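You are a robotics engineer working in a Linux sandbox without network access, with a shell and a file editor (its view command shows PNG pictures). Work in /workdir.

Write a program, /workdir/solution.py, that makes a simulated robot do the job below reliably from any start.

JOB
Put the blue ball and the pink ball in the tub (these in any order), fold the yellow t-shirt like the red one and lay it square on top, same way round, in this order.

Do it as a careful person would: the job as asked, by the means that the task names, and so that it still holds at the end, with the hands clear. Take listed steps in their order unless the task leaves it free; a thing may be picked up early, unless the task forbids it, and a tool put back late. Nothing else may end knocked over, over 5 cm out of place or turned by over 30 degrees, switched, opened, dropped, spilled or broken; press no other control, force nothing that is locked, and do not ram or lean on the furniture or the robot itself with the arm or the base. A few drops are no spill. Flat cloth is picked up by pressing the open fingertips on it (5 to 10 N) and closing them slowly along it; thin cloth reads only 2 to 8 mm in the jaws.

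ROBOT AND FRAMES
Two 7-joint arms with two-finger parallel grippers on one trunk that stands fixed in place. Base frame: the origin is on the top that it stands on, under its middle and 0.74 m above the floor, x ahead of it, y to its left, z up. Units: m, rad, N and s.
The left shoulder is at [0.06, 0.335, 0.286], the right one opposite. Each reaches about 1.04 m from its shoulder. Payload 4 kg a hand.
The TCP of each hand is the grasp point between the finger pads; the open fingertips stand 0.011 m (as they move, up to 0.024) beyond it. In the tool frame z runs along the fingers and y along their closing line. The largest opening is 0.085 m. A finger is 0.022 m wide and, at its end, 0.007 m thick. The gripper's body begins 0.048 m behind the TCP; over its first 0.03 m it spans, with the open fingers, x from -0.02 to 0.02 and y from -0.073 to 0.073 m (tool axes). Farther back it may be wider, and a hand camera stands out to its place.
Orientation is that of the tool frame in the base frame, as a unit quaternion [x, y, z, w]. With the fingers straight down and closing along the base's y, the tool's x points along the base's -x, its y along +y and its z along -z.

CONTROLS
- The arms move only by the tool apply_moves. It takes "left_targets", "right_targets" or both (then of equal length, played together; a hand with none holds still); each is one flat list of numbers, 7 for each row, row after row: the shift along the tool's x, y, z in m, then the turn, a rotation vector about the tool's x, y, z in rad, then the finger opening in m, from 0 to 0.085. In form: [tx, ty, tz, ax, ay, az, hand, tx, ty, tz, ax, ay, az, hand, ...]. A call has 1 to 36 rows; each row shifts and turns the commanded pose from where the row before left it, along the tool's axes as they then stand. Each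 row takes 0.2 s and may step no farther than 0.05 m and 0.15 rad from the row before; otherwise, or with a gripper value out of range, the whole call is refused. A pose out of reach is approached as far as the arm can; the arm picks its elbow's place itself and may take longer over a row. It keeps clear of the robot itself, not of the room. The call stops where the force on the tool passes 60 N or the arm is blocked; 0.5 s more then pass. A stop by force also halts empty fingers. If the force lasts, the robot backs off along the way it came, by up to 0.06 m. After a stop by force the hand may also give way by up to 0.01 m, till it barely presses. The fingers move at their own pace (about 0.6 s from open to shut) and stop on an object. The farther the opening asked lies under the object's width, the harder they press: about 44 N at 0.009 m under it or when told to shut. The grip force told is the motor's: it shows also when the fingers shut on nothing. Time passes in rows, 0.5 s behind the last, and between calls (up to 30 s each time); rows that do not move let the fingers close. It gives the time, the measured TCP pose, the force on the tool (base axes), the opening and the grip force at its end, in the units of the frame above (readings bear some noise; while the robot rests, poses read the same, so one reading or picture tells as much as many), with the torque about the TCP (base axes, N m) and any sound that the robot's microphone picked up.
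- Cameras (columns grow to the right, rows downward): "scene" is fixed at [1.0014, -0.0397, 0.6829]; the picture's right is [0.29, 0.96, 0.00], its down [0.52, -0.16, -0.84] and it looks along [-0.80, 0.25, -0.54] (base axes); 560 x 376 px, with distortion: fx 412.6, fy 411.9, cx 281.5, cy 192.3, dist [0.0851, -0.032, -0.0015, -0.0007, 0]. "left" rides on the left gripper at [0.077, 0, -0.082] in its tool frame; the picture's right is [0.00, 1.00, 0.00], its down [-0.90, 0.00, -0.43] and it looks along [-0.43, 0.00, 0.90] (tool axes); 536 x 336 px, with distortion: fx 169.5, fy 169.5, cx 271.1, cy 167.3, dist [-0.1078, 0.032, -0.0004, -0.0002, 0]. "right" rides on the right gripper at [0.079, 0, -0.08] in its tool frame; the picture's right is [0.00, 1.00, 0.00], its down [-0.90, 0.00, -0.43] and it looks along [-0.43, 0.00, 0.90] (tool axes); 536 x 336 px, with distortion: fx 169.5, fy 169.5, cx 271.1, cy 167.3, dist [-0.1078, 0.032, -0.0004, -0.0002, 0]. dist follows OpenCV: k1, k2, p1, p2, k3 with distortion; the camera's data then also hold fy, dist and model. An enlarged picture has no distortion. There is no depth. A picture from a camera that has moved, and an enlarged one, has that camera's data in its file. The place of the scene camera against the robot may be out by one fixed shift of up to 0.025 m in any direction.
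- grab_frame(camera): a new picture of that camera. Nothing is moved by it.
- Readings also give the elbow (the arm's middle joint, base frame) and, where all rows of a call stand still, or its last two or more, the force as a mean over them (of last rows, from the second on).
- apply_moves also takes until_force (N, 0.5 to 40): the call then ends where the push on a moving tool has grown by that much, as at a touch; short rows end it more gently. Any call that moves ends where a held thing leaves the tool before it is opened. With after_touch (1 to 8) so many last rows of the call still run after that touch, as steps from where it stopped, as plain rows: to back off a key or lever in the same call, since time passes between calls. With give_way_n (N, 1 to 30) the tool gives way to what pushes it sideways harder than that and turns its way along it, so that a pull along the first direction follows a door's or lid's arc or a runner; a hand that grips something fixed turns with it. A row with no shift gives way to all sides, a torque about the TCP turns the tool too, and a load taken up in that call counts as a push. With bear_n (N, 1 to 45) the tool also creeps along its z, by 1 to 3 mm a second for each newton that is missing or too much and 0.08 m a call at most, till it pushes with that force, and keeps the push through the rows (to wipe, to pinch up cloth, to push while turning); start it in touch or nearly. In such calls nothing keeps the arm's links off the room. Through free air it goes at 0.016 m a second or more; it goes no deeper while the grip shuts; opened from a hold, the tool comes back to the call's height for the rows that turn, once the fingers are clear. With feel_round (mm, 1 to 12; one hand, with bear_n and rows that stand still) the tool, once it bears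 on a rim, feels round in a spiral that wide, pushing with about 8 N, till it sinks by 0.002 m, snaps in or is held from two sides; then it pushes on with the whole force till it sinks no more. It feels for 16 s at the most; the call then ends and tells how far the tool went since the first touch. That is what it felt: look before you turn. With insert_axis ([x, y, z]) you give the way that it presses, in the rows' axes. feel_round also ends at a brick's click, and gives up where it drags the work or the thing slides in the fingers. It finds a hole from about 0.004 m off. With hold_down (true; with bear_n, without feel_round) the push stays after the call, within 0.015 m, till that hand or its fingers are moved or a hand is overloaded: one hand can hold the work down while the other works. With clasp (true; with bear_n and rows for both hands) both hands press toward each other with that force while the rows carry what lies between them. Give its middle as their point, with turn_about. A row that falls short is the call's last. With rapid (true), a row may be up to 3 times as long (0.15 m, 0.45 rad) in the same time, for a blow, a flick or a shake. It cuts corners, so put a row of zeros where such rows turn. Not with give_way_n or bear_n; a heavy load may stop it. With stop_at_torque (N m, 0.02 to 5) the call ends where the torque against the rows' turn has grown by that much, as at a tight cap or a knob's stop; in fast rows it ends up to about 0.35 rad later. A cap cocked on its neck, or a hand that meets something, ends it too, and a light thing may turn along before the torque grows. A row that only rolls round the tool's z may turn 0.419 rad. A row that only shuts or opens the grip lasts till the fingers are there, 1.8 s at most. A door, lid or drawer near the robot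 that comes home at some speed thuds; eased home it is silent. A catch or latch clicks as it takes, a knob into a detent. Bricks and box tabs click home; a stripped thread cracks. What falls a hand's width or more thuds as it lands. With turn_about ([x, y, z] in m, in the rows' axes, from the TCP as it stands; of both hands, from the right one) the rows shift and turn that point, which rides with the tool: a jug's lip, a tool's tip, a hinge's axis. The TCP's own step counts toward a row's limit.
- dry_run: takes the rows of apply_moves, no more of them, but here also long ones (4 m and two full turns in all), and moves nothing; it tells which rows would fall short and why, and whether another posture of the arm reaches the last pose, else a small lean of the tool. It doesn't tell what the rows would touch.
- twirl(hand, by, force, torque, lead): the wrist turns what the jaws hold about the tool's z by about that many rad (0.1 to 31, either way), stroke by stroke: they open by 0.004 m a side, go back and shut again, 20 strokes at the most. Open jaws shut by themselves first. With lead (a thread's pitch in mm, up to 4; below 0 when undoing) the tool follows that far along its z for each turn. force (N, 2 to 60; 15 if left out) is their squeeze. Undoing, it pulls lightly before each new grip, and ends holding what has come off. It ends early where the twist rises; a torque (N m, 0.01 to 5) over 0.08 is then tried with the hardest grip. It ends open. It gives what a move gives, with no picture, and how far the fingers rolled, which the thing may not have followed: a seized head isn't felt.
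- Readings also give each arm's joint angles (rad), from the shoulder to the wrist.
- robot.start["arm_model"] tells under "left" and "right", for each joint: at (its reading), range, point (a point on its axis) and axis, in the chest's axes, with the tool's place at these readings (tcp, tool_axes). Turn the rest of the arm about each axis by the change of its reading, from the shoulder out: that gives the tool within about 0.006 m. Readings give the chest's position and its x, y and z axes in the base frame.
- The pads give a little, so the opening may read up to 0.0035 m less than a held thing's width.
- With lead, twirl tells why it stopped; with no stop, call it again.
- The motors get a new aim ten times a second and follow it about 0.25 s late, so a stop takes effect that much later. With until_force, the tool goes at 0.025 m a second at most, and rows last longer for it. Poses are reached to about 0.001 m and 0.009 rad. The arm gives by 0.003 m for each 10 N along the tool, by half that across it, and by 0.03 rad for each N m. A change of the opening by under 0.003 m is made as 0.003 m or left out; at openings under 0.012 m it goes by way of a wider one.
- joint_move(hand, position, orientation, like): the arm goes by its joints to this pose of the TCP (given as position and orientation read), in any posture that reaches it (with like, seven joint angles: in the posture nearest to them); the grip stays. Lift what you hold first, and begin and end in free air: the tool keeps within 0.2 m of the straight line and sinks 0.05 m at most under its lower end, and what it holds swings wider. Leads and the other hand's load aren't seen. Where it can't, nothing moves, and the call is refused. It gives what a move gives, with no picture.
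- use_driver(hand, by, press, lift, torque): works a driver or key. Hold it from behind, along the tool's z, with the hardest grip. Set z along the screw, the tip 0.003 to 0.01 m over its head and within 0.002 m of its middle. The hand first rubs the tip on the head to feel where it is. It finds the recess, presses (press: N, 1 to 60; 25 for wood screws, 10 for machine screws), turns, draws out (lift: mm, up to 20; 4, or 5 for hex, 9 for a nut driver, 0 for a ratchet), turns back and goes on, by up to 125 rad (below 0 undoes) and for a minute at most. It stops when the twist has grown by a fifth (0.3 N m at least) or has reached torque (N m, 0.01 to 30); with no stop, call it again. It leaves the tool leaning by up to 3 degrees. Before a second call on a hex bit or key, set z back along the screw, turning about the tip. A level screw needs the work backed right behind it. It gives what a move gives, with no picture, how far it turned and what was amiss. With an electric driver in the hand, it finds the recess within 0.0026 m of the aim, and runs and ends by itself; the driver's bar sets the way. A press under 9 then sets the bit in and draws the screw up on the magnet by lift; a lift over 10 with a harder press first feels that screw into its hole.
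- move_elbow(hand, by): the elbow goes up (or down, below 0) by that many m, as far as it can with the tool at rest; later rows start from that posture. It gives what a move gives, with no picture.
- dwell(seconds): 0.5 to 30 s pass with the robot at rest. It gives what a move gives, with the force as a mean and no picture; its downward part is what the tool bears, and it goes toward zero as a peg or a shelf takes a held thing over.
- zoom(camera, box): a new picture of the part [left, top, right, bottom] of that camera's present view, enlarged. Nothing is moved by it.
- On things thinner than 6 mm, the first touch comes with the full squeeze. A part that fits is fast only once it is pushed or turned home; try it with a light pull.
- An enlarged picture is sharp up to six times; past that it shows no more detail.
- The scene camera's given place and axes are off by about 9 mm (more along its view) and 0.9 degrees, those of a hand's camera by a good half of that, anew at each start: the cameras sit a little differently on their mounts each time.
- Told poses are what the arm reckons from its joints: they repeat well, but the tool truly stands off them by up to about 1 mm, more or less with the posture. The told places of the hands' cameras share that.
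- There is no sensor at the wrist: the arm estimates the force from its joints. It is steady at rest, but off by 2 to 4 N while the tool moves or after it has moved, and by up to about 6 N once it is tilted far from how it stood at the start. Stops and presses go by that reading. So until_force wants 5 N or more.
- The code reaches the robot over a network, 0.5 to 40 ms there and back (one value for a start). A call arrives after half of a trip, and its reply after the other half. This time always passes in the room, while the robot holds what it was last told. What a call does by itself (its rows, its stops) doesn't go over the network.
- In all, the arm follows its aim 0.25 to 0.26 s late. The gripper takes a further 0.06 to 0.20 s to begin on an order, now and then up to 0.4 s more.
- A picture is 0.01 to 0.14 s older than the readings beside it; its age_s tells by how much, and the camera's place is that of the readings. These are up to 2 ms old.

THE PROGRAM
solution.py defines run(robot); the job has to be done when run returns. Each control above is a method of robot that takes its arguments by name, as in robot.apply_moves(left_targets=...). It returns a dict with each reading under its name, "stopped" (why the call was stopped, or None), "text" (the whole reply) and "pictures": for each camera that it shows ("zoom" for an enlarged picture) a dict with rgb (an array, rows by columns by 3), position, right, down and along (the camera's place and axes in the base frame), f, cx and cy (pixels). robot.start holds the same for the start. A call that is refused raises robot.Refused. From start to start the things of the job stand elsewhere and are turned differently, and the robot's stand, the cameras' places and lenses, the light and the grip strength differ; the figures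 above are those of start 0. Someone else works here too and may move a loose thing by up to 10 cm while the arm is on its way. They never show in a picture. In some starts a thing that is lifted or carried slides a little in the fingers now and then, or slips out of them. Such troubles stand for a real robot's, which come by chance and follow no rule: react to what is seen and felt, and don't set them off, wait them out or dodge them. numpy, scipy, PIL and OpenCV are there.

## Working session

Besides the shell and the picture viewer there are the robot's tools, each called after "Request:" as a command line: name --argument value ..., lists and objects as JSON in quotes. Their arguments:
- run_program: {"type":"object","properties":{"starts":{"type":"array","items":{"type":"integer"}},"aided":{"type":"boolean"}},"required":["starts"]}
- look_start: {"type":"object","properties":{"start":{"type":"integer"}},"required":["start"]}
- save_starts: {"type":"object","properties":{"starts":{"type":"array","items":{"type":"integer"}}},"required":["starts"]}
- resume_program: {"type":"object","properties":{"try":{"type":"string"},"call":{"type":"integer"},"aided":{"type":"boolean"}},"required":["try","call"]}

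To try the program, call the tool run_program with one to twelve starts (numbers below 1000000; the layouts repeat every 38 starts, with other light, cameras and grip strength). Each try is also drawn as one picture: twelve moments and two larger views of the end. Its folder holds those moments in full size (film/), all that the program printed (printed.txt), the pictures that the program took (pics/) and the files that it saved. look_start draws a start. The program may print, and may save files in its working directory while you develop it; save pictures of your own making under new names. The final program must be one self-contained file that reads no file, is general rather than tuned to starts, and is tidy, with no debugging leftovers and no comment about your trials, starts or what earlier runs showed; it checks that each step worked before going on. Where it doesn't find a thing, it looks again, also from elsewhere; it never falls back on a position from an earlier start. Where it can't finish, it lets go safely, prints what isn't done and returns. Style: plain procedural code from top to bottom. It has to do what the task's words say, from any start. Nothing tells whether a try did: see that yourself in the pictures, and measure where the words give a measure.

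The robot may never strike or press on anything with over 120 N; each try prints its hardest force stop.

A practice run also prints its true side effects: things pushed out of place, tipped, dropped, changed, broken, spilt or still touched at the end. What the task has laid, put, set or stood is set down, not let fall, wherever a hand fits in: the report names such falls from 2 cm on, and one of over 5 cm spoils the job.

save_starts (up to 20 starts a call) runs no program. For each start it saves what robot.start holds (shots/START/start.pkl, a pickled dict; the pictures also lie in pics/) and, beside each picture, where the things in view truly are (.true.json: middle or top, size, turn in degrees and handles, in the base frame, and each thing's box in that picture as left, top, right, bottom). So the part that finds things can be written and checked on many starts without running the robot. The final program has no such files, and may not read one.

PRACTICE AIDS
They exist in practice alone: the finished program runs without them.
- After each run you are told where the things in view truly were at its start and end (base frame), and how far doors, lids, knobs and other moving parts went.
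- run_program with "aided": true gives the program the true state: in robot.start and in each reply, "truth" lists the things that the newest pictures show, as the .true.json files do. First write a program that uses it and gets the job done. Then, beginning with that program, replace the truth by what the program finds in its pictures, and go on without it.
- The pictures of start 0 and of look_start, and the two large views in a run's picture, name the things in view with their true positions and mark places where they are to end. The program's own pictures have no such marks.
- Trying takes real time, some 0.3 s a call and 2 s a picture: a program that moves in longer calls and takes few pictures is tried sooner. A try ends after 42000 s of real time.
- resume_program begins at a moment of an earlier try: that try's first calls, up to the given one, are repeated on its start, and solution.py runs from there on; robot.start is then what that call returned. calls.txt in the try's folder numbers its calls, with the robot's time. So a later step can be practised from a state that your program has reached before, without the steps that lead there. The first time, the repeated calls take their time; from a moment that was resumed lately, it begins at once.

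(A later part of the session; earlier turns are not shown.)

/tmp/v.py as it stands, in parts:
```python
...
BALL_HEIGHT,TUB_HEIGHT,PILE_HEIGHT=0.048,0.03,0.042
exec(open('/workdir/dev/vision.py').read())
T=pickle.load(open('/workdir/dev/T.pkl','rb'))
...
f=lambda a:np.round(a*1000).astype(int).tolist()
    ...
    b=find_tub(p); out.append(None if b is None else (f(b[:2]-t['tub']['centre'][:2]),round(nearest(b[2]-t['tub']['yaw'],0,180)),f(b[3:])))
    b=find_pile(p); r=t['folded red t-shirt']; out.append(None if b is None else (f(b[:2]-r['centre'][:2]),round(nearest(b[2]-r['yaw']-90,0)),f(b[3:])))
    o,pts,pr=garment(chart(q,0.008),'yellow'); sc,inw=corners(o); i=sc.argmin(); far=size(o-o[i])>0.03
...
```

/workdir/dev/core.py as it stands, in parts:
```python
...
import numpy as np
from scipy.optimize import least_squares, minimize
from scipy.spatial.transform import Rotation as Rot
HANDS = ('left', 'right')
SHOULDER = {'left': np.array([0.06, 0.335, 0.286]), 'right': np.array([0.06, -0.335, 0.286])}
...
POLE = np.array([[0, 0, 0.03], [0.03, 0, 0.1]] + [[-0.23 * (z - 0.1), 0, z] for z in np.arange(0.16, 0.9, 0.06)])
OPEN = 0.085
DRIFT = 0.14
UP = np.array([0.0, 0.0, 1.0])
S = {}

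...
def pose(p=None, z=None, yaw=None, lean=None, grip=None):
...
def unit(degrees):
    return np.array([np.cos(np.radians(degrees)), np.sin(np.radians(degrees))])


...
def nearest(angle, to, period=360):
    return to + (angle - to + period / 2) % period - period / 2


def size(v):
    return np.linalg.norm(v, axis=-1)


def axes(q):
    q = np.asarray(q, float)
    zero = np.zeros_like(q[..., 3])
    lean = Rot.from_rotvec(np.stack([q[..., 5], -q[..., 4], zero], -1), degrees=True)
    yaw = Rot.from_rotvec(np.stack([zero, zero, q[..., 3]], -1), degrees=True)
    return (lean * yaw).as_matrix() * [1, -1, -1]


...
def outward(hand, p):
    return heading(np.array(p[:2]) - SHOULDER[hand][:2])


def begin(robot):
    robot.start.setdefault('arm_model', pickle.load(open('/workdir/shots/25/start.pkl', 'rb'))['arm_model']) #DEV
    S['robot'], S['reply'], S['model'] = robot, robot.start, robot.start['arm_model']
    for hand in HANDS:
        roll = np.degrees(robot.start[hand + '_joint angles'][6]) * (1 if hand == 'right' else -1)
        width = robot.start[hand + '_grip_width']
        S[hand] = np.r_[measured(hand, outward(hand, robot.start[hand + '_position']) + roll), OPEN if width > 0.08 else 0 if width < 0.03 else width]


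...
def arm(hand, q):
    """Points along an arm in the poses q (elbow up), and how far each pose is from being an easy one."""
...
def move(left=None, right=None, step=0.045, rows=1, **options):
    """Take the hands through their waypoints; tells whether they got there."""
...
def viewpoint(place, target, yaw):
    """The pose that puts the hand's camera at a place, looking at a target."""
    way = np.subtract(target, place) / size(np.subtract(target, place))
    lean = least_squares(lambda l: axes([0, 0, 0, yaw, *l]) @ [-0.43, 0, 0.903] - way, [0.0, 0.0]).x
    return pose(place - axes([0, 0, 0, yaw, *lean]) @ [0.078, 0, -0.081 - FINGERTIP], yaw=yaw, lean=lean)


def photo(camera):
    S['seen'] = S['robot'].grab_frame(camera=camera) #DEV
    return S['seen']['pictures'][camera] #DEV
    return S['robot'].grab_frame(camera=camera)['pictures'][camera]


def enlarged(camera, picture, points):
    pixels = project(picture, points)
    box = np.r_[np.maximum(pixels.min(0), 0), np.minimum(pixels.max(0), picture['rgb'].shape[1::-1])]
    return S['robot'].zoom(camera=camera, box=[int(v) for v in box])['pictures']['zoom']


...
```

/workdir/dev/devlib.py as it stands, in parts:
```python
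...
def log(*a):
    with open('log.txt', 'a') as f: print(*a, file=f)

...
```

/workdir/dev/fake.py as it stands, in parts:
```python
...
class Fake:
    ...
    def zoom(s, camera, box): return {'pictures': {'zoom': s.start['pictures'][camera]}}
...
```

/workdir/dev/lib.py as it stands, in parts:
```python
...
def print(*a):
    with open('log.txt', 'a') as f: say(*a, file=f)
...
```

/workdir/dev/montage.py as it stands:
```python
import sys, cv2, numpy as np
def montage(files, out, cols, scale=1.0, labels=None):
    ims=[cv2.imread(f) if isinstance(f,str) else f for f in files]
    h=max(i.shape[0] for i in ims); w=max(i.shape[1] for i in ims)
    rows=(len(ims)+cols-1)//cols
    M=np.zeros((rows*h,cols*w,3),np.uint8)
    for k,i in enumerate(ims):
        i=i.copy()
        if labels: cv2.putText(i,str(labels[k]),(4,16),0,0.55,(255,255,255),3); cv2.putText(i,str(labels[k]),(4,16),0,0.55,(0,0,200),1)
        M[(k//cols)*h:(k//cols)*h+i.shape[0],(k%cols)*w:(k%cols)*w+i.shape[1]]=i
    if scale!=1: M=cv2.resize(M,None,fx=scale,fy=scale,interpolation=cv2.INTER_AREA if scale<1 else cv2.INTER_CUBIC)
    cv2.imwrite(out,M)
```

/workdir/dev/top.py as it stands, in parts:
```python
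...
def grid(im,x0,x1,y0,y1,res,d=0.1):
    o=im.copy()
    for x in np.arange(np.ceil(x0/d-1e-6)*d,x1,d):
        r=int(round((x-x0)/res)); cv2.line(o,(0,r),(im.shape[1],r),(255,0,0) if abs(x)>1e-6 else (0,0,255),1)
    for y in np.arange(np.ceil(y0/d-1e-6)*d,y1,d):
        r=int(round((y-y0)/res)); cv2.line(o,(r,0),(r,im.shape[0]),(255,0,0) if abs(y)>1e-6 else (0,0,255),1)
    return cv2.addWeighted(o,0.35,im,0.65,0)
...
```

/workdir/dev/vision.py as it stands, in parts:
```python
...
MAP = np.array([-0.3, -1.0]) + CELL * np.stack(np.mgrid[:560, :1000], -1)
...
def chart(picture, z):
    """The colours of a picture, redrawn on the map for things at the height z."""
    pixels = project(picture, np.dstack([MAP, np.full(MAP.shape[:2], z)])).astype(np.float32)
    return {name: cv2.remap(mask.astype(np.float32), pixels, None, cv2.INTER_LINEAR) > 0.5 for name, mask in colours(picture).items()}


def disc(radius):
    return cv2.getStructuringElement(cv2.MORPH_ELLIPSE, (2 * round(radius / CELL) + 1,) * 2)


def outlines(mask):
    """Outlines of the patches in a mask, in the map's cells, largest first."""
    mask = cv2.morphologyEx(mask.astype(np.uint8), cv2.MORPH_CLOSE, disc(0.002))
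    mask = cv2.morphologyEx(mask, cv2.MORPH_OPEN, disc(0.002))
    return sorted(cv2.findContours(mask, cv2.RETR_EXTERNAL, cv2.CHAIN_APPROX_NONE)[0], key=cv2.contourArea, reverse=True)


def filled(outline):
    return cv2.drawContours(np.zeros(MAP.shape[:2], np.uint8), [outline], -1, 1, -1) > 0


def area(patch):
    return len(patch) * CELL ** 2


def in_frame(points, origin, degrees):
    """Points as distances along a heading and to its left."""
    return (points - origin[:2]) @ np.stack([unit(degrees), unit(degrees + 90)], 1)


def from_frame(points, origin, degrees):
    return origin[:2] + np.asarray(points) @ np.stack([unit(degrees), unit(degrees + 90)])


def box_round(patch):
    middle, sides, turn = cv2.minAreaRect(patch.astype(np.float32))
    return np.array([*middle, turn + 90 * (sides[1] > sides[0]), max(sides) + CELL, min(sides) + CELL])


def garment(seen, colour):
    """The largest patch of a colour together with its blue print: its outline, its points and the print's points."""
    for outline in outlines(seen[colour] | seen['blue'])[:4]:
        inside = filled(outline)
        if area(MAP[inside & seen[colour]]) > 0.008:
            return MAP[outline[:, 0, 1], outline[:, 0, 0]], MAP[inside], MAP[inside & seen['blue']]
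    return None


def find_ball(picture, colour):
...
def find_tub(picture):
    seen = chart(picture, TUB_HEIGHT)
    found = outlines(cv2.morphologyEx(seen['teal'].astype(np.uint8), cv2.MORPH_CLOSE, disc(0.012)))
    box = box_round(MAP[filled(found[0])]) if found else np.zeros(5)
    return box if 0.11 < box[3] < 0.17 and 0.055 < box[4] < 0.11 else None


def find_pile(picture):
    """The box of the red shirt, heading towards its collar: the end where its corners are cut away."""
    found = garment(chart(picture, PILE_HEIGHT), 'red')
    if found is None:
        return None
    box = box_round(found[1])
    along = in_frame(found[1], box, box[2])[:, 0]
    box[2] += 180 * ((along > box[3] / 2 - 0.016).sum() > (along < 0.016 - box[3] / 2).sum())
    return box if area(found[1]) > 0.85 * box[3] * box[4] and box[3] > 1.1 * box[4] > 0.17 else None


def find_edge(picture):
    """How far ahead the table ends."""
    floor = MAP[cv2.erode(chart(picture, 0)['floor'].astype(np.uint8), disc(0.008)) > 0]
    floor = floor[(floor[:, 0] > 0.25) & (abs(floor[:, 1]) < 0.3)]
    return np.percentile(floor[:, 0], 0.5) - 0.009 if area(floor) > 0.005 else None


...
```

View /workdir/view/a.png

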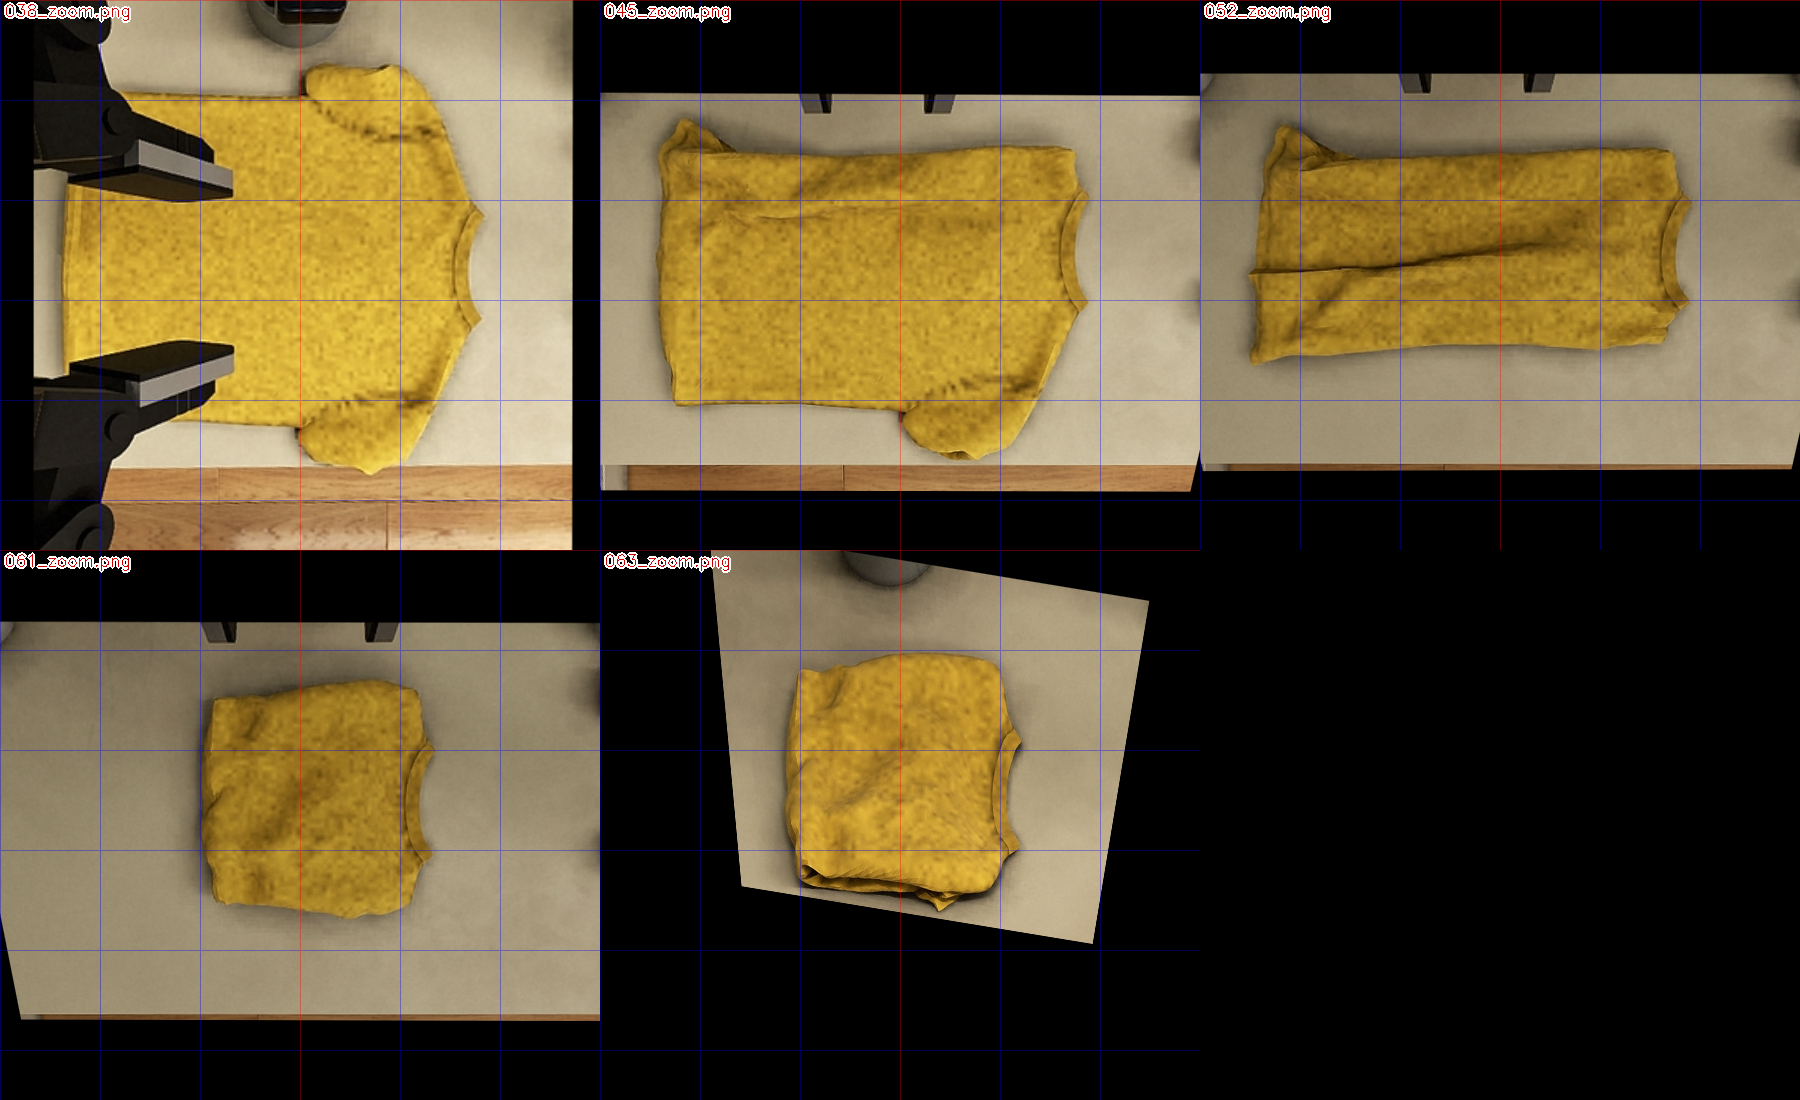

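```bash
cd /workdir/runs; for r in 008_start25 009_start25 012_start25 015_start25 021_start25; do echo "== $r"; awk '/^def run/{f=1} f' $r/solution.py; done; echo; awk '/^def tuck/{f=1} /^def run/{f=0} f' 015_start25/solution.py
```

```text
== 008_start25
def run(robot):
    begin(robot); print(S)
    H = np.array([0.305, -0.012, 0]); B = np.array([0.213, 0.0, 0])
    go(left=[W([0.44, 0.24, 0.04]), W(grip=0.05), W([0.45, 0.25, 0.15])], right=[W([0.3, -0.03, 0.12], -100, (0, 0), 0.04), W(), W()])
    go(right=[W(H + Z(0.05)), W(H + Z(ext(0.04))), W(H + Z(0.0235), grip=0.0), W()], least=[1, 2, 1, 2])
    go(right=[W(H + Z(0.06)), W(H + [0.03, -0.15, 0.07])], left=[W([0.35, 0.15, 0.15], -200), W(B + [0, 0.03, 0.15], -230)])
    snap('left'); t = shirt()
    B = np.array(t['own_corners'][2]) * [1, 1, 0]
== 009_start25
def run(robot):
    begin(robot)
    B = np.array([0.205, -0.005, 0])
    pinch('right', B, -150, 0.045)
    go(right=[W([0.25, -0.05, 0.2]), W([0.42, -0.2, 0.4], -100), W([0.58, -0.21, 0.42], -90), W()], left=[W([0.48, 0.28, 0.2]), W([0.52, 0.22, 0.4], -100), W([0.58, 0.21, 0.42], -90), W()], least=[1, 1, 1, 4])
    snap('scene'); shirt()
    go(right=[W([0.52, -0.21, 0.08]), W([0.35, -0.21, 0.06]), W([0.18, -0.21, 0.06], None, (-35, 0))], left=[W([0.52, 0.21, 0.08]), W([0.35, 0.21, 0.06]), W([0.18, 0.21, 0.06], None, (-35, 0))], step=[0.045, 0.03, 0.03])
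    snap('scene'); shirt()
    go(right=[W([0.18, -0.21, 0.035]), W(grip=0.04), W([0.3, -0.3, 0.2], None, (0, 0))], left=[W([0.18, 0.21, 0.035]), W(grip=0.04), W([0.3, 0.3, 0.2], None, (0, 0))])
    go(right=eye(np.array([0.33, -0.05, 0.45]), [0.33, 0, 0], -90)); p = snap('right'); shirt()
    c = np.array([0.33, 0.0, 0])
    zoom_on('right', p, [c + [0.27, 0.27, 0], c - [0.27, 0.27, 0]])
== 012_start25
def run(robot):
    begin(robot)
    move(right=pose([0.45, -0.15, 0.2], yaw=90), left=pose([0.42, 0.2, 0.2], yaw=nearest(90, 0)))
    log(pinch({'left': ([0.448, 0.150], 90), 'right': ([0.451, -0.121], 90)}))
    d = 0.275
    way = [([0.44, 0.02], 0.12, 90), ([0.40, 0.05], 0.25, 75), ([0.36, 0.12], 0.38, 40), ([0.33, 0.20], 0.46, 0), ([0.33, 0.20], 0.46, 0)]
    L, R = zip(*[[pose(p, yaw=a) for p in pair(c, z, a, d)] for c, z, a in way])
    move(list(L), list(R), rows=[1, 1, 1, 1, 3])
    photo('scene'); shirt()
    way = [([0.32, 0.17], 0.40, 0), ([0.29, -0.03], 0.16, 0), ([0.27, -0.14], 0.05, 0), ([0.265, -0.21], 0.02, 0)]
    L, R = zip(*[[pose(p, yaw=a) for p in pair(c, z, a, d)] for c, z, a in way])
    move(list(L), list(R), step=0.035)
    photo('scene'); shirt()
    move([pose(z=0.005), pose(grip=0.04), pose(z=0.1), pose([0.3, 0.35, 0.25])], [pose(z=0.005), pose(grip=0.04), pose(z=0.1), pose([0.25, -0.2, 0.25], yaw=70)])
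    overview([0.27, 0.0])
== 015_start25
def run(robot):
    begin(robot)
    tuck({'left': ([0.168, 0.135], -90), 'right': ([0.168, -0.218], 90)}, [1, 0])
    look([0.29, -0.02])
    tuck({'left': ([0.346, 0.135], -90), 'right': ([0.346, -0.218], -90)}, [-1, 0])
    look([0.27, -0.02])
    move(right=pose([0.36, -0.12, 0.2]))
    log(pinch({'left': ([0.183, -0.035], -180), 'right': ([0.331, -0.035], 0)}, 0.05))
    way = [(0.0, 0.11), (0.09, 0.20), (0.13, 0.225), (0.13, 0.225), (0.07, 0.15), (0.0, 0.07), (-0.04, 0.035), (-0.07, 0.022)]
    ways = {h: [pose([x, y, z]) for y, z in way] + [pose(grip=0.035), pose(), pose([x, -0.10, 0.04]), pose(z=0.1)] for h, x in (('left', 0.181), ('right', 0.333))}
    move(**ways, step=0.03, rows=[1, 1, 1, 2, 1, 1, 1, 2, 1, 1, 2, 1])
    look([0.27, 0.0])
    enlarged('scene', photo('scene'), [[0.15, -0.15, 0.1], [0.35, 0.2, 0.0]])
== 021_start25
def run(robot):
    begin(robot)
    c, a = np.array([0.127, 0.548]), 11; ax = unit(a)
    y = -0.035
    move(right=pose([0.18, y, 0.15], yaw=0, grip=0.05), left=pose([0.33, y, 0.15], yaw=0, grip=0.05))
    lr, ll = (18, 0), (-12, 0)
    W = lambda p, l: [pose(p, 0.035, lean=l), pose(p, 0.002, lean=l), pose(p, 0.003, grip=0, lean=l), pose(lean=l)]
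    move(right=W([0.176, y], lr), left=W([0.324, y], ll), rows=[1, 2, 1, 1])
    m0 = c + ax * 0.015
    if not both([((0.26, y), 0.1, 0), ((0.29, 0.0), 0.24, 5), ((0.34, 0.15), 0.30, 45), ((0.32, 0.38), 0.31, 85), ((0.24, 0.53), 0.31, 101)], 0.15, step=0.04): return
    enlarged('scene', photo('scene'), [[0.24, 0.35, 0.38], [0.24, 0.75, 0.05]]); shirt()
    if not both([(m0 - ax * 0.01, 0.30, a + 90), (m0, 0.265, a + 90), (m0 + ax * 0.06, 0.195, a + 90), (m0 + ax * 0.13, 0.12, a + 90), (m0 + ax * 0.195, 0.075, a + 90)], 0.15, step=0.03): return
    L, R = S['left'], S['right']
    move(left=[pose(grip=0.035, lean=L[4:6]), pose(lean=L[4:6]), pose(z=0.16)], right=[pose(grip=0.035, lean=R[4:6]), pose(lean=R[4:6]), pose(R[:2] + [0.02, -0.05], 0.16)])
    move(right=[pose([0.35, 0.2, 0.25]), pose([0.33, -0.1, 0.25], yaw=30)])
    top(c + [0.06, 0], 'left', 0.05, (0.2, 0.2), 20)
    l = -ax * 22
    p = m0 + ax * 0.065
    move(left=[pose(p, 0.12, yaw=11, grip=OPEN, lean=l), pose(z=0.047, lean=l)], step=[0.045, 0.02])
    move(left=[pose(lean=l), pose(p - ax * 0.13, lean=l)], step=0.015, rows=[3, 1], bear_n=4)
    S['left'][:6] = measured("left", 11)
    top(c + [0.02, 0], 'left', 0.05, (0.2, 0.2), 20)
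    enlarged('scene', photo('scene'), [[c[0], c[1] - 0.2, 0.15], [c[0] + 0.1, c[1] + 0.2, 0.0]])

def tuck(spots, inward, lean=None):
    log(pinch(spots, 0.04))
    inward = np.array(inward); ways = {}
    for h in spots:
        a = np.array(spots[h][0])
        ways[h] = [pose(a + inward * u, z) for u, z in [(0.03, 0.06), (0.08, 0.125), (0.125, 0.14), (0.125, 0.14), (0.09, 0.10), (0.05, 0.055), (0.025, 0.025)]]
        if lean is None:
            ways[h] += [pose(a + inward * 0.012, 0.012), pose(grip=0.025), pose(), pose(a - inward * 0.015, 0.028), pose(z=0.1)]
        else:
            l = inward * lean
            ways[h] += [pose(a + inward * 0.012, 0.012, lean=l), pose(grip=0.02, lean=l), pose(lean=l), pose(a - inward * 0.02, 0.03, lean=l), pose(z=0.1)]
    move(**ways, step=0.03, rows=[1, 1, 1, 2, 1, 1, 1, 2, 1, 1, 2, 1])

def look(c):
    move(left=pose([0.3, 0.38, 0.25], yaw=-70), right=viewpoint([c[0], c[1], 0.42], [c[0] - 0.11, c[1], 0], 0))
    p = photo('right'); shirt()
    enlarged('right', p, [[c[0] + 0.2, c[1] + 0.25, 0], [c[0] - 0.2, c[1] - 0.27, 0]])
```

```bash
cd /workdir/dev; python3 - <<'E'
s=open('core.py').read()
s=s.replace("from scipy.optimize import","from scipy.ndimage import gaussian_filter1d, grey_erosion\nfrom scipy.optimize import")
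s=s.replace("OPEN = 0.085\n","OPEN = 0.085\nCOLUMN = 0.046\nBALL_HEIGHT, TUB_HEIGHT, PILE_HEIGHT = 0.048, 0.03, 0.042\n")
open('core.py','w').write(s)
s=open('vision.py').read()
a=s.index('def find_pile'); b=s.index('def find_edge')
s=s[:a]+'''def find_pile(picture):
    """The box of the red shirt, heading away from its collar: that is the end where its corners are cut away."""
    found = outlines(chart(picture, PILE_HEIGHT)['red'])
    if not found:
        return None
    patch = MAP[filled(cv2.convexHull(found[0]))]
    box = box_round(patch)
    along = in_frame(patch, box, box[2])[:, 0]
    box[2] = nearest(box[2] + 180 * ((along > box[3] / 2 - 0.016).sum() < (along < 0.016 - box[3] / 2).sum()), 0)
    return box if area(patch) > 0.85 * box[3] * box[4] and box[3] > 1.1 * box[4] > 0.17 else None


'''+s[b:]
s=s.replace("for outline in outlines(seen[colour] | seen['blue'])[:4]:","for outline in outlines(seen[colour] | seen['blue'], 0.004)[:4]:")
s=s.replace("def outlines(mask):","def outlines(mask, bridge=0.002):").replace("cv2.MORPH_CLOSE, disc(0.002))","cv2.MORPH_CLOSE, disc(bridge))")
s=s.replace("outlines(cv2.morphologyEx(seen['teal'].astype(np.uint8), cv2.MORPH_CLOSE, disc(0.012)))","outlines(seen['teal'], 0.012)")
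open('vision.py','w').write(s)
E
sed -i "s/r\['yaw'\]-90,0))/r['yaw']+90,0))/" /tmp/v.py; python3 /tmp/v.py; python3 top.py 024_start2 zoom 0 0.003 -0.2 0.55 -0.3 0.85 >/dev/null; python3 - <<'E'
import sys,glob; sys.path.insert(0,'/workdir/dev')
from montage import *
fs=[sorted(glob.glob(d+'/pics/*zoom.png'))[0] for d in sorted(glob.glob('/workdir/runs/024_*'))]
montage(fs,'/workdir/view/a.png',4,0.7,[f.split('/')[3] for f in fs])
E
```

```text
10 [[1, -4], [2, -4], ([1, -4], 0, [138, 74]), ([6, 1], 2, [209, 183])] 0.323 [14, -1] 0.8 2.0
17 [[0, 6], [1, 0], ([-5, 8], 0, [140, 76]), ([-3, 4], 2, [212, 181])] 0.467 [3, -14] 1.7 2.5
2 [[3, -2], [1, 2], ([2, -6], -1, [133, 73]), ([13, -1], -1, [206, 172])] 0.325 [11, -9] 1.0 2.4
20 [[1, 6], [2, 4], ([2, -2], 0, [133, 76]), ([15, 2], 0, [205, 174])] 0.461 [4, -5] 1.1 2.4
21 [[-4, -3], [-4, -1], ([-3, -7], 0, [134, 73]), ([4, -3], 0, [207, 175])] 0.373 [6, -5] 1.1 2.0
23 [[-2, -1], [-5, -2], ([-1, -2], 0, [135, 75]), ([6, 0], -2, [210, 176])] 0.421 [6, -16] 1.4 2.2
26 [[2, -3], [3, -3], ([0, -7], 1, [134, 75]), ([10, -7], 1, [206, 173])] 0.429 [18, -8] 1.3 2.3
30 [[1, 0], [0, 0], ([-1, -1], -1, [132, 74]), ([6, -2], 1, [207, 177])] 0.419 [7, 5] 1.1 1.8
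33 [[0, -2], [0, 1], ([-2, -7], -1, [132, 74]), ([12, -3], 2, [204, 172])] 0.483 [21, -8] 0.9 2.1
37 [[4, 4], [3, 2], ([2, -3], 2, [129, 71]), ([16, -7], 0, [199, 169])] 0.425 [11, -12] 1.1 2.3
5 [[1, 7], [1, 11], ([0, 0], 1, [137, 74]), ([9, 5], 2, [202, 172])] 0.375 [12, -4] 1.2 2.3
7 [[-6, -6], [-5, -5], ([-3, -2], -1, [135, 75]), ([2, 0], 0, [210, 178])] 0.365 [5, -8] 1.1 2.3
```

View /workdir/view/a.png

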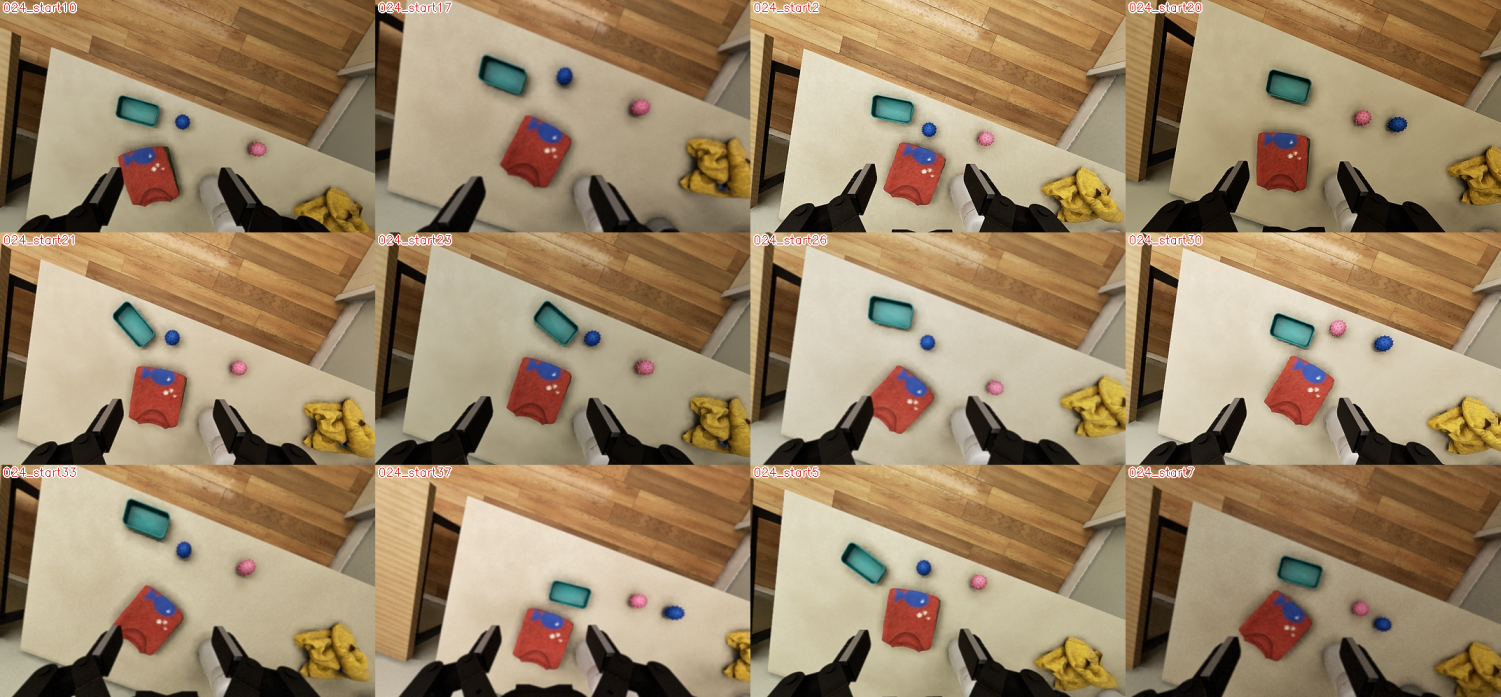

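```bash
cd /workdir/dev; cat > steps.py <<'E'


# ---------------------------------------------------------------- looking

SWEEP = np.array([[0.21, 0.56], [0.28, -0.05], [0.33, -0.6], [0.3, 0.25], [0.2, 0.8], [0.25, -0.3]])


def hand_for(place):
    return 'left' if place[1] > 0.2 else 'right'


def raised(hand, z=0.12):
    return pose(z=max(S[hand][2], z))


def aside(hand):
    return pose(SHOULDER[hand] * [1, 1.3, 1] + [0.27, 0, 0], yaw=0)


def view(place, reach, turn=0):
    """An enlarged picture of the table round a place, from a hand held above it."""
    place, hand = np.array(place[:2]), hand_for(place)
    yaw = turn + (20 if hand == 'left' else 0)
    spot = viewpoint([*(place + 0.07 * unit(yaw)), 0.44], [*(place - 0.04 * unit(yaw)), 0], yaw)
    spot[6] = OPEN
    ways = {side: [raised(side), aside(side), pose()] for side in HANDS if size(S[side][:2] - place) < 0.42}
    move(**{**ways, hand: [raised(hand), spot, spot]})
    S['wide'] = photo(hand)
    return enlarged(hand, S['wide'], np.c_[from_frame(reach * np.array([[0.75, 1], [-0.75, -1]]), place, yaw), [0, 0]])


def find(finder, near, reach=0.36):
    """Look for a thing near a place, then from the sides, then all over the table."""
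    for place, turn in [(near, 0), (near, 40), (near, -40)] + [(place, 0) for place in SWEEP]:
        found = finder(view(place, reach, turn))
        if found is not None:
            return found
        reach = 0.42
    return None


# ---------------------------------------------------------------- balls

def box_gap(boxes, points):
    """How far boxes are from the nearest of some points; below 0 where one is inside."""
    gap, (c, s) = np.inf, unit(boxes[..., 2])
    for point in points:
        x, y = np.moveaxis(point - boxes[..., :2], -1, 0)
        along, across = abs(x * c + y * s) - boxes[..., 3] / 2, abs(y * c - x * s) - boxes[..., 4] / 2
        gap = np.minimum(gap, np.hypot(np.maximum(along, 0), np.maximum(across, 0)) + np.minimum(np.maximum(along, across), 0))
    return gap


def rim(box):
    steps = np.linspace(-0.5, 0.5, 9)
    return from_frame([p for a in steps for b in (-0.5, 0.5) for p in ([a, b], [b, a])] * box[3:], box, box[2])


def grasp_pose(hand, place, z, yaws, near=()):
    """The easiest pose at a place that has one of these yaws and keeps the open fingers off the points near it."""
    yaw, tilt = (grid.ravel() for grid in np.meshgrid(nearest(np.array(yaws), outward(hand, place)), np.arange(-20, 41, 5.0)))
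    q = np.c_[np.tile([*place[:2], z], (len(yaw), 1)), yaw, (tilt * unit(yaw)).T, 0 * yaw]
    room = box_gap(np.c_[q[:, :2], yaw + 90, np.tile([0.11, 0.025], (len(yaw), 1))], near)
    cost = ((arm(hand, q)[1] * 400) ** 2).sum(1) + (tilt / 20) ** 2 + ((yaw - S[hand][3]) / 120) ** 2 + (np.maximum(0.025 - room, 0) * 150) ** 2
    return q[cost.argmin()]


def backed(q, distance, grip=np.nan):
    return np.r_[q[:3] - distance * axes(q)[:, 2], q[3:6], grip]


def holds_ball(hand):
    return S['reply'][hand + '_grip_width'] > BALL_HEIGHT - 0.007


def take_ball(hand, colour, ball, near):
    for _ in range(3):
        q = grasp_pose(hand, ball, 0.013, np.arange(0, 360, 15.0), near)
        move(**{hand: [raised(hand), backed(q, 0.13, OPEN), backed(q, 0.08), backed(q, 0.08)]})
        seen = find_ball(photo(hand), colour)
        log('BALL', colour, ball, seen) #DEV
        if seen is None:
            return False
        ball, shift = seen, size(seen - ball)
        if shift < 0.02:
            q[:2] = ball
            if move(**{hand: [backed(q, 0.06), backed(q, 0)]}, until_force=15):
                move(**{hand: [pose(lean=q[4:6], grip=BALL_HEIGHT - 0.011), pose(lean=q[4:6]), backed(q, 0.1)]})
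            return holds_ball(hand)
    return False


def set_ball_in_tub(hand, tub, other):
    """Lower the held ball into the end of the tub that is farther from the other ball."""
    for _ in range(3):
        end = max((from_frame([a, 0], tub, tub[2]) for a in (-0.033, 0.033)), key=lambda p: size(p - other))
        q = grasp_pose(hand, end, TUB_HEIGHT - 0.001, [tub[2], tub[2] + 180])
        above = backed(q, 0.13) - np.r_[0.04 * unit(q[3]), np.zeros(5)]
        move(**{hand: [raised(hand), above, above]})
        seen = find_tub(photo(hand))
        log('TUB', tub, seen) #DEV
        if not holds_ball(hand):
            return
        if seen is None:
            continue
        tub, shift = seen, seen[:2] - tub[:2]
        if size(shift) < 0.02:
            q[:2] += shift
            move(**{hand: backed(q, 0.045)})
            move(**{hand: backed(q, 0)}, until_force=8)
            move(**{hand: [pose(lean=q[4:6], grip=0.065), pose(lean=q[4:6]), backed(q, 0.1)]})
            return
    put_down(hand)


def put_down(hand):
    move(**{hand: [pose(S['taken from'], 0.12), pose(z=0.05)]})
    move(**{hand: pose(z=0.013)}, until_force=8)
    move(**{hand: [pose(grip=OPEN), pose(), raised(hand)]})


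def in_tub(ball, tub):
    return box_gap(tub, [ball]) < -0.01


def tub_and_balls(picture):
    things = find_tub(picture), {colour: find_ball(picture, colour) for colour in ('blue', 'pink')}, find_pile(picture)
    return None if things[0] is None or any(ball is None for ball in things[1].values()) else things


def put_balls_in_tub():
    near = SWEEP[0]
    for _ in range(8):
        found = find(tub_and_balls, near, 0.42)
        if found is None:
            return False
        tub, balls, pile = found
        S['tub'], hand = tub, hand_for(tub)
        left_over = sorted((colour for colour in balls if not in_tub(balls[colour], tub)), key=lambda colour: -size(balls[colour] - tub[:2]))
        if not left_over:
            return True
        S['taken from'] = balls.pop(left_over[0])
        other, = balls.values()
        things = np.concatenate([rim(box) for box in (tub, np.r_[other, 0, 0.045, 0.045], pile) if box is not None])
        if take_ball(hand, left_over[0], S['taken from'], things):
            set_ball_in_tub(hand, tub, other)
    return False


# ---------------------------------------------------------------- sliding the pile

PILE_ROOM = [0.23, 0.19]


def route(pile, tub, is_goal):
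    """The shortest way for the pile to a goal, clear of the tub and of the arm's foot, and the least gap on that way."""
    cell = np.array([0.01, 0.01, 5])
    steps = np.stack(np.mgrid[-1:2, -1:2, -1:2], -1)
    lengths = size(steps * [0.01, 0.01, 0.02])
    boxes = np.r_[pile[:3], PILE_ROOM] + np.stack(np.mgrid[-35:36, -35:36, -14:15, :1, :1], -1)[:, :, :, 0, 0] * [*cell, 0, 0]
    gap = np.minimum(box_gap(boxes, rim(tub)), box_gap(boxes, [SHOULDER['left'][:2]]) - COLUMN)
    toll = (np.maximum(0.02 - gap, 0) / 0.04) ** 2
    cost = np.where(is_goal(boxes), toll, 1e3)
    for _ in range(55):
        cost = np.minimum(cost, grey_erosion(cost, structure=-lengths, mode='nearest') + toll)
    way, steps, lengths = [np.array(cost.shape) // 2], steps.reshape(-1, 3), lengths.ravel()
    while cost[tuple(way[-1])] > toll[tuple(way[-1])] and len(way) < 56:
        near = np.clip(way[-1] + steps, 0, np.array(cost.shape) - 1)
        way.append(near[(cost[tuple(near.T)] + np.where(lengths > 0, lengths, 1e3)).argmin()])
    way = tuple(np.transpose(way))
    smooth = gaussian_filter1d(boxes[way][:, :3], 1.2, axis=0, mode='nearest')
    return np.r_[[pile[:3]], smooth[1:-1], boxes[way][-1:, :3]], gap[way][2:].min(initial=1)


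def both_hands_reach(boxes, slack=0.0):
    """Whether both hands can lay a shirt on a pile that stands like this."""
    x, y, turn = np.moveaxis(boxes[..., :3], -1, 0)
    collar = boxes[..., :2] - 0.13 * np.moveaxis(unit(turn), 0, -1)
    room = box_gap(np.concatenate([collar, boxes[..., 2:3], np.broadcast_to([0, 0.15], collar.shape)], -1), [SHOULDER['left'][:2]])
    return ((abs(turn - 20) < 26 + 300 * slack) & (x > 0.285 - 0.0013 * turn - slack) & (x < min(S['edge'] - 0.05, 0.36) + slack)
            & (y < 0.48 + slack) & (y > 0.25) & (room > 0.1 - slack))


def press_and_slide(hand, places, yaws, z, force):
    """Press the open fingertips on something and take it along over the table."""
    count = len(places)
    ways = [np.c_[places, np.full(count, z), yaws, (tilt * unit(yaws)).T, np.full(count, OPEN)] for tilt in (0, 6, -6, 12, -12, 18, 24, 30)]
    way = min(ways, key=lambda q: ((arm(hand, q)[1] * 400) ** 2).sum(1).mean() + (size(q[0, 4:6]) / 20) ** 2)
    move(**{hand: [raised(hand), backed(way[0], 0.09, OPEN), backed(way[0], 0.03), way[0]]}, step=[0.045, 0.045, 0.03, 0.015])
    move(**{hand: list(way)}, step=0.02, rows=[6] + [1] * (count - 1), bear_n=force)
    move(**{hand: backed(S[hand], 0.08)}, step=0.03)


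def slide_pile(way, z):
    way = way[np.unique(np.linspace(0, len(way) - 1, 26).round().astype(int))]
    press_and_slide('left', [from_frame([0.03, 0.04], box, box[2]) for box in way], way[:, 2] + 90, z, 14)


def pile_and_tub(picture):
    things = find_pile(picture), find_tub(picture)
    return None if any(thing is None for thing in things) else things


def bring_pile_forward():
    near = SWEEP[0]
    for _ in range(4):
        found = find(pile_and_tub, near)
        if found is None:
            return False
        S['pile'], S['tub'] = found
        S.setdefault('home', S['pile'])
        log('PILE', np.round(S['pile'], 3)) #DEV
        if both_hands_reach(S['pile'], 0.015):
            return True
        way, gap = route(S['pile'], S['tub'], both_hands_reach)
        log('ROUTE', np.round(way[-1], 3), len(way), gap) #DEV
        if gap < -0.005:
            return False
        slide_pile(way, PILE_HEIGHT - 0.005)
        near = way[-1, :2] + [0, 0.05]
    return False
E
cat > mk.sh <<'E'
#!/bin/bash
cd /workdir/dev; cat core.py vision.py steps.py cloth.py devlib.py - > /workdir/solution.py
E
touch cloth.py
./mk.sh <<'E'
def run(robot):
    begin(robot)
    print('balls', put_balls_in_tub())
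    S['edge'] = find_edge(S['wide']); print('edge', S['edge'])
    print('pile', bring_pile_forward(), np.round(S['pile'],3))
    way, gap = route(S['pile'], S['tub'], lambda b: size((b[..., :3] - S['home'][:3]) * [1, 1, 0.002]) < 0.012)
    slide_pile(way, PILE_HEIGHT - 0.005)
    print(np.round(find(find_pile, S['home'] + [0.08,0,0,0,0]) - S['home'], 3), S['reply']['time'])
E
cat > /tmp/r.py <<'E'
import sys,pickle,time; sys.path.insert(0,'/workdir')
from solution import *
T=pickle.load(open('/workdir/dev/T.pkl','rb'))
edges={**{k:0.415 for k in (0,23,24,26,27,30,37)},**{k:0.37 for k in (5,7,21)},2:0.32,10:0.32}
for k in (0,2,7,10,15,20,22,23,25,27,29,30,31,37):
    t=T[k]; r=t['folded red t-shirt']; home=np.array([*r['centre'][:2],nearest(r['yaw']-90,0,180),0.21,0.18]); tb=t['tub']; S['edge']=edges.get(k,0.47)
    t0=time.time(); w,g=route(home,np.r_[tb['centre'][:2],tb['yaw'],0.135,0.074],both_hands_reach)
    print(k,home[:3],np.round(w[-1],2),len(w),round(g,3),round(abs(np.diff(w[:,2])).sum()),round(time.time()-t0,1))
E
python3 /tmp/r.py
```

```text
0 [ 0.133  0.515 14.   ] [ 0.24  0.48 34.  ] 12 0.018 20 0.3
2 [0.043 0.52  1.   ] [ 0.26  0.47 21.  ] 23 0.017 40 0.3
7 [  0.082   0.579 -22.   ] [ 0.29  0.34 -2.  ] 33 0.005 80 0.3
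10 [2.10e-02 5.64e-01 3.40e+01] [ 0.26  0.47 19.  ] 26 0.018 65 0.3
15 [ 0.143  0.567 17.   ] [ 0.29  0.39 27.  ] 23 0.018 20 0.3
20 [ 0.076  0.555 17.   ] [ 0.31  0.38 42.  ] 25 0.018 25 0.3
22 [ 0.085  0.548 27.   ] [ 0.32  0.37 37.  ] 28 0.019 10 0.3
23 [0.102 0.537 2.   ] [ 0.29  0.37 -3.  ] 29 0.017 85 0.3
25 [ 0.127  0.548 11.   ] [ 0.3   0.37 21.  ] 25 0.018 10 0.3
27 [ 0.157  0.592 -9.   ] [ 0.3   0.45 -4.  ] 23 0.022 15 0.3
29 [  0.165   0.556 -17.   ] [0.3  0.34 8.  ] 26 0.019 25 0.3
30 [  0.111   0.51  -10.   ] [ 0.3  0.4 -5. ] 24 0.017 55 0.3
31 [ 0.143  0.557 -8.   ] [ 0.26  0.45 32.  ] 13 0.013 40 0.3
37 [0.044 0.51  2.   ] [0.39 0.56 7.  ] 56 0.012 35 0.3
```

Request:
run_program --starts '[25,23,2,20]'

```text
start 25: the program ran to its end; ended at 138 s after 87 calls; force stops 1, the hardest at 73 N; side effects: none; picture: runs/025_start25/film.png
truly, at the start (base frame, m): blue ball middle [0.311, 0.327, 0.024], turned 6.0 degrees; tub top [0.38, 0.583, 0.004], turned 82.0 degrees; pink ball middle [0.336, 0.225, 0.024], turned -5.0 degrees; yellow t-shirt middle [0.276, -0.096, 0.029], its own corners (two of the hem, then the upper outer ends) [[0.345, -0.065, 0.002], [0.314, -0.058, 0.001], [0.224, -0.13, 0.001], [0.357, -0.026, 0.002]], the middle of its top edge [0.344, -0.114, 0.036], 22% lying open; tub middle [0.38, 0.583, 0.015], turned 82.0 degrees; folded red t-shirt middle [0.127, 0.548, 0.031], turned 101.0 degrees; folded green t-shirt middle [0.116, 0.536, 0.01], turned 99.0 degrees
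truly, at the end (base frame, m): blue ball middle [0.386, 0.623, 0.029], turned 61.0 degrees; tub top [0.38, 0.585, 0.004], turned 82.0 degrees; pink ball middle [0.37, 0.554, 0.028], turned -77.0 degrees; yellow t-shirt middle [0.276, -0.096, 0.029], its own corners (two of the hem, then the upper outer ends) [[0.345, -0.065, 0.002], [0.314, -0.058, 0.001], [0.224, -0.13, 0.001], [0.357, -0.026, 0.002]], the middle of its top edge [0.344, -0.114, 0.036], 22% lying open; folded red t-shirt middle [0.129, 0.558, 0.031], turned 108.0 degrees; folded green t-shirt middle [0.122, 0.546, 0.01], turned 104.0 degrees; tub middle [0.38, 0.585, 0.015], turned 82.0 degrees
balls True
edge 0.26300000000000007
pile False [-0.128  0.558 14.036  0.199  0.176]
[ 2.000e-03  9.000e-03  5.906e+00 -1.000e-03 -0.000e+00] 137.8

start 23: the program ran to its end; ended at 81 s after 42 calls; force stops 0; side effects: none; picture: runs/025_start23/film.png
truly, at the start (base frame, m): blue ball middle [0.336, 0.443, 0.024], turned -92.0 degrees; tub top [0.335, 0.566, 0.004], turned 72.0 degrees; pink ball middle [0.314, 0.245, 0.024], turned 93.0 degrees; yellow t-shirt middle [0.223, -0.103, 0.029], its own corners (two of the hem, then the upper outer ends) [[0.295, -0.126, 0.002], [0.277, -0.1, 0.001], [0.162, -0.093, 0.001], [0.33, -0.106, 0.002]], the middle of its top edge [0.262, -0.161, 0.036], 22% lying open; tub middle [0.335, 0.566, 0.015], turned 72.0 degrees
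truly, at the end (base frame, m): blue ball middle [0.344, 0.598, 0.028], turned -83.0 degrees; tub top [0.336, 0.567, 0.004], turned 72.0 degrees; pink ball middle [0.325, 0.549, 0.028], turned 131.0 degrees; yellow t-shirt middle [0.223, -0.103, 0.029], its own corners (two of the hem, then the upper outer ends) [[0.295, -0.126, 0.002], [0.277, -0.1, 0.001], [0.162, -0.093, 0.001], [0.33, -0.106, 0.002]], the middle of its top edge [0.262, -0.161, 0.036], 22% lying open; folded red t-shirt middle [0.116, 0.531, 0.031], turned 90.0 degrees; folded green t-shirt middle [0.106, 0.529, 0.01], turned 87.0 degrees; tub middle [0.336, 0.567, 0.015], turned 72.0 degrees
balls True
edge 0.415
pile True [ 0.289  0.377 -3.013  0.212  0.18 ]
[ 0.012 -0.005  0.     0.    -0.002] 81.3

start 2: the program ran to its end; ended at 83 s after 43 calls; force stops 0; side effects: none; picture: runs/025_start2/film.png
truly, at the start (base frame, m): blue ball middle [0.22, 0.53, 0.024], turned -43.0 degrees; tub top [0.24, 0.667, 0.004], turned 100.0 degrees; pink ball middle [0.259, 0.34, 0.024], turned 57.0 degrees; yellow t-shirt middle [0.182, -0.089, 0.029], its own corners (two of the hem, then the upper outer ends) [[0.255, -0.069, 0.002], [0.225, -0.057, 0.001], [0.125, -0.115, 0.001], [0.273, -0.033, 0.002]], the middle of its top edge [0.246, -0.117, 0.036], 23% lying open; tub middle [0.24, 0.667, 0.015], turned 100.0 degrees
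truly, at the end (base frame, m): blue ball middle [0.24, 0.651, 0.029], turned 14.0 degrees; tub top [0.24, 0.667, 0.004], turned 100.0 degrees; pink ball middle [0.233, 0.703, 0.028], turned 139.0 degrees; yellow t-shirt middle [0.182, -0.089, 0.029], its own corners (two of the hem, then the upper outer ends) [[0.255, -0.069, 0.002], [0.225, -0.057, 0.001], [0.125, -0.115, 0.001], [0.273, -0.033, 0.002]], the middle of its top edge [0.246, -0.117, 0.036], 23% lying open; folded red t-shirt middle [0.066, 0.512, 0.031], turned 86.0 degrees; folded green t-shirt middle [0.057, 0.513, 0.01], turned 84.0 degrees; tub middle [0.24, 0.667, 0.015], turned 100.0 degrees
balls True
edge 0.323
pile True [ 0.253  0.465 16.699  0.207  0.177]
[ 1.800e-02 -9.000e-03 -3.576e+00  1.000e-03  3.000e-03] 83.2

start 20: the program ran to its end; ended at 206 s after 137 calls; force stops 0; side effects: ld pile was pushed out of place; picture: runs/025_start20/film.png
truly, at the start (base frame, m): blue ball middle [0.34, 0.251, 0.024], turned 116.0 degrees; tub top [0.325, 0.623, 0.004], turned 96.0 degrees; pink ball middle [0.32, 0.365, 0.024], turned -49.0 degrees; yellow t-shirt middle [0.286, -0.15, 0.029], its own corners (two of the hem, then the upper outer ends) [[0.36, -0.131, 0.002], [0.331, -0.119, 0.001], [0.23, -0.175, 0.001], [0.378, -0.095, 0.002]], the middle of its top edge [0.35, -0.179, 0.036], 23% lying open; tub middle [0.325, 0.623, 0.015], turned 96.0 degrees
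truly, at the end (base frame, m): blue ball middle [0.349, 0.241, 0.024], turned 99.0 degrees; tub top [0.325, 0.623, 0.004], turned 96.0 degrees; pink ball middle [0.394, 0.27, 0.024], turned -45.0 degrees; yellow t-shirt middle [0.286, -0.15, 0.029], its own corners (two of the hem, then the upper outer ends) [[0.36, -0.131, 0.002], [0.331, -0.119, 0.001], [0.23, -0.175, 0.001], [0.378, -0.095, 0.002]], the middle of its top edge [0.35, -0.179, 0.036], 23% lying open; folded red t-shirt middle [0.258, 0.379, 0.031], turned 125.0 degrees; tub middle [0.325, 0.623, 0.015], turned 96.0 degrees; folded green t-shirt middle [0.251, 0.374, 0.01], turned 124.0 degrees
balls False
edge 0.467
pile True [ 0.317  0.359 28.811  0.207  0.177]
[ 1.6900e-01 -1.6900e-01  1.8732e+01  1.0000e-03  6.0000e-03] 206.3
```

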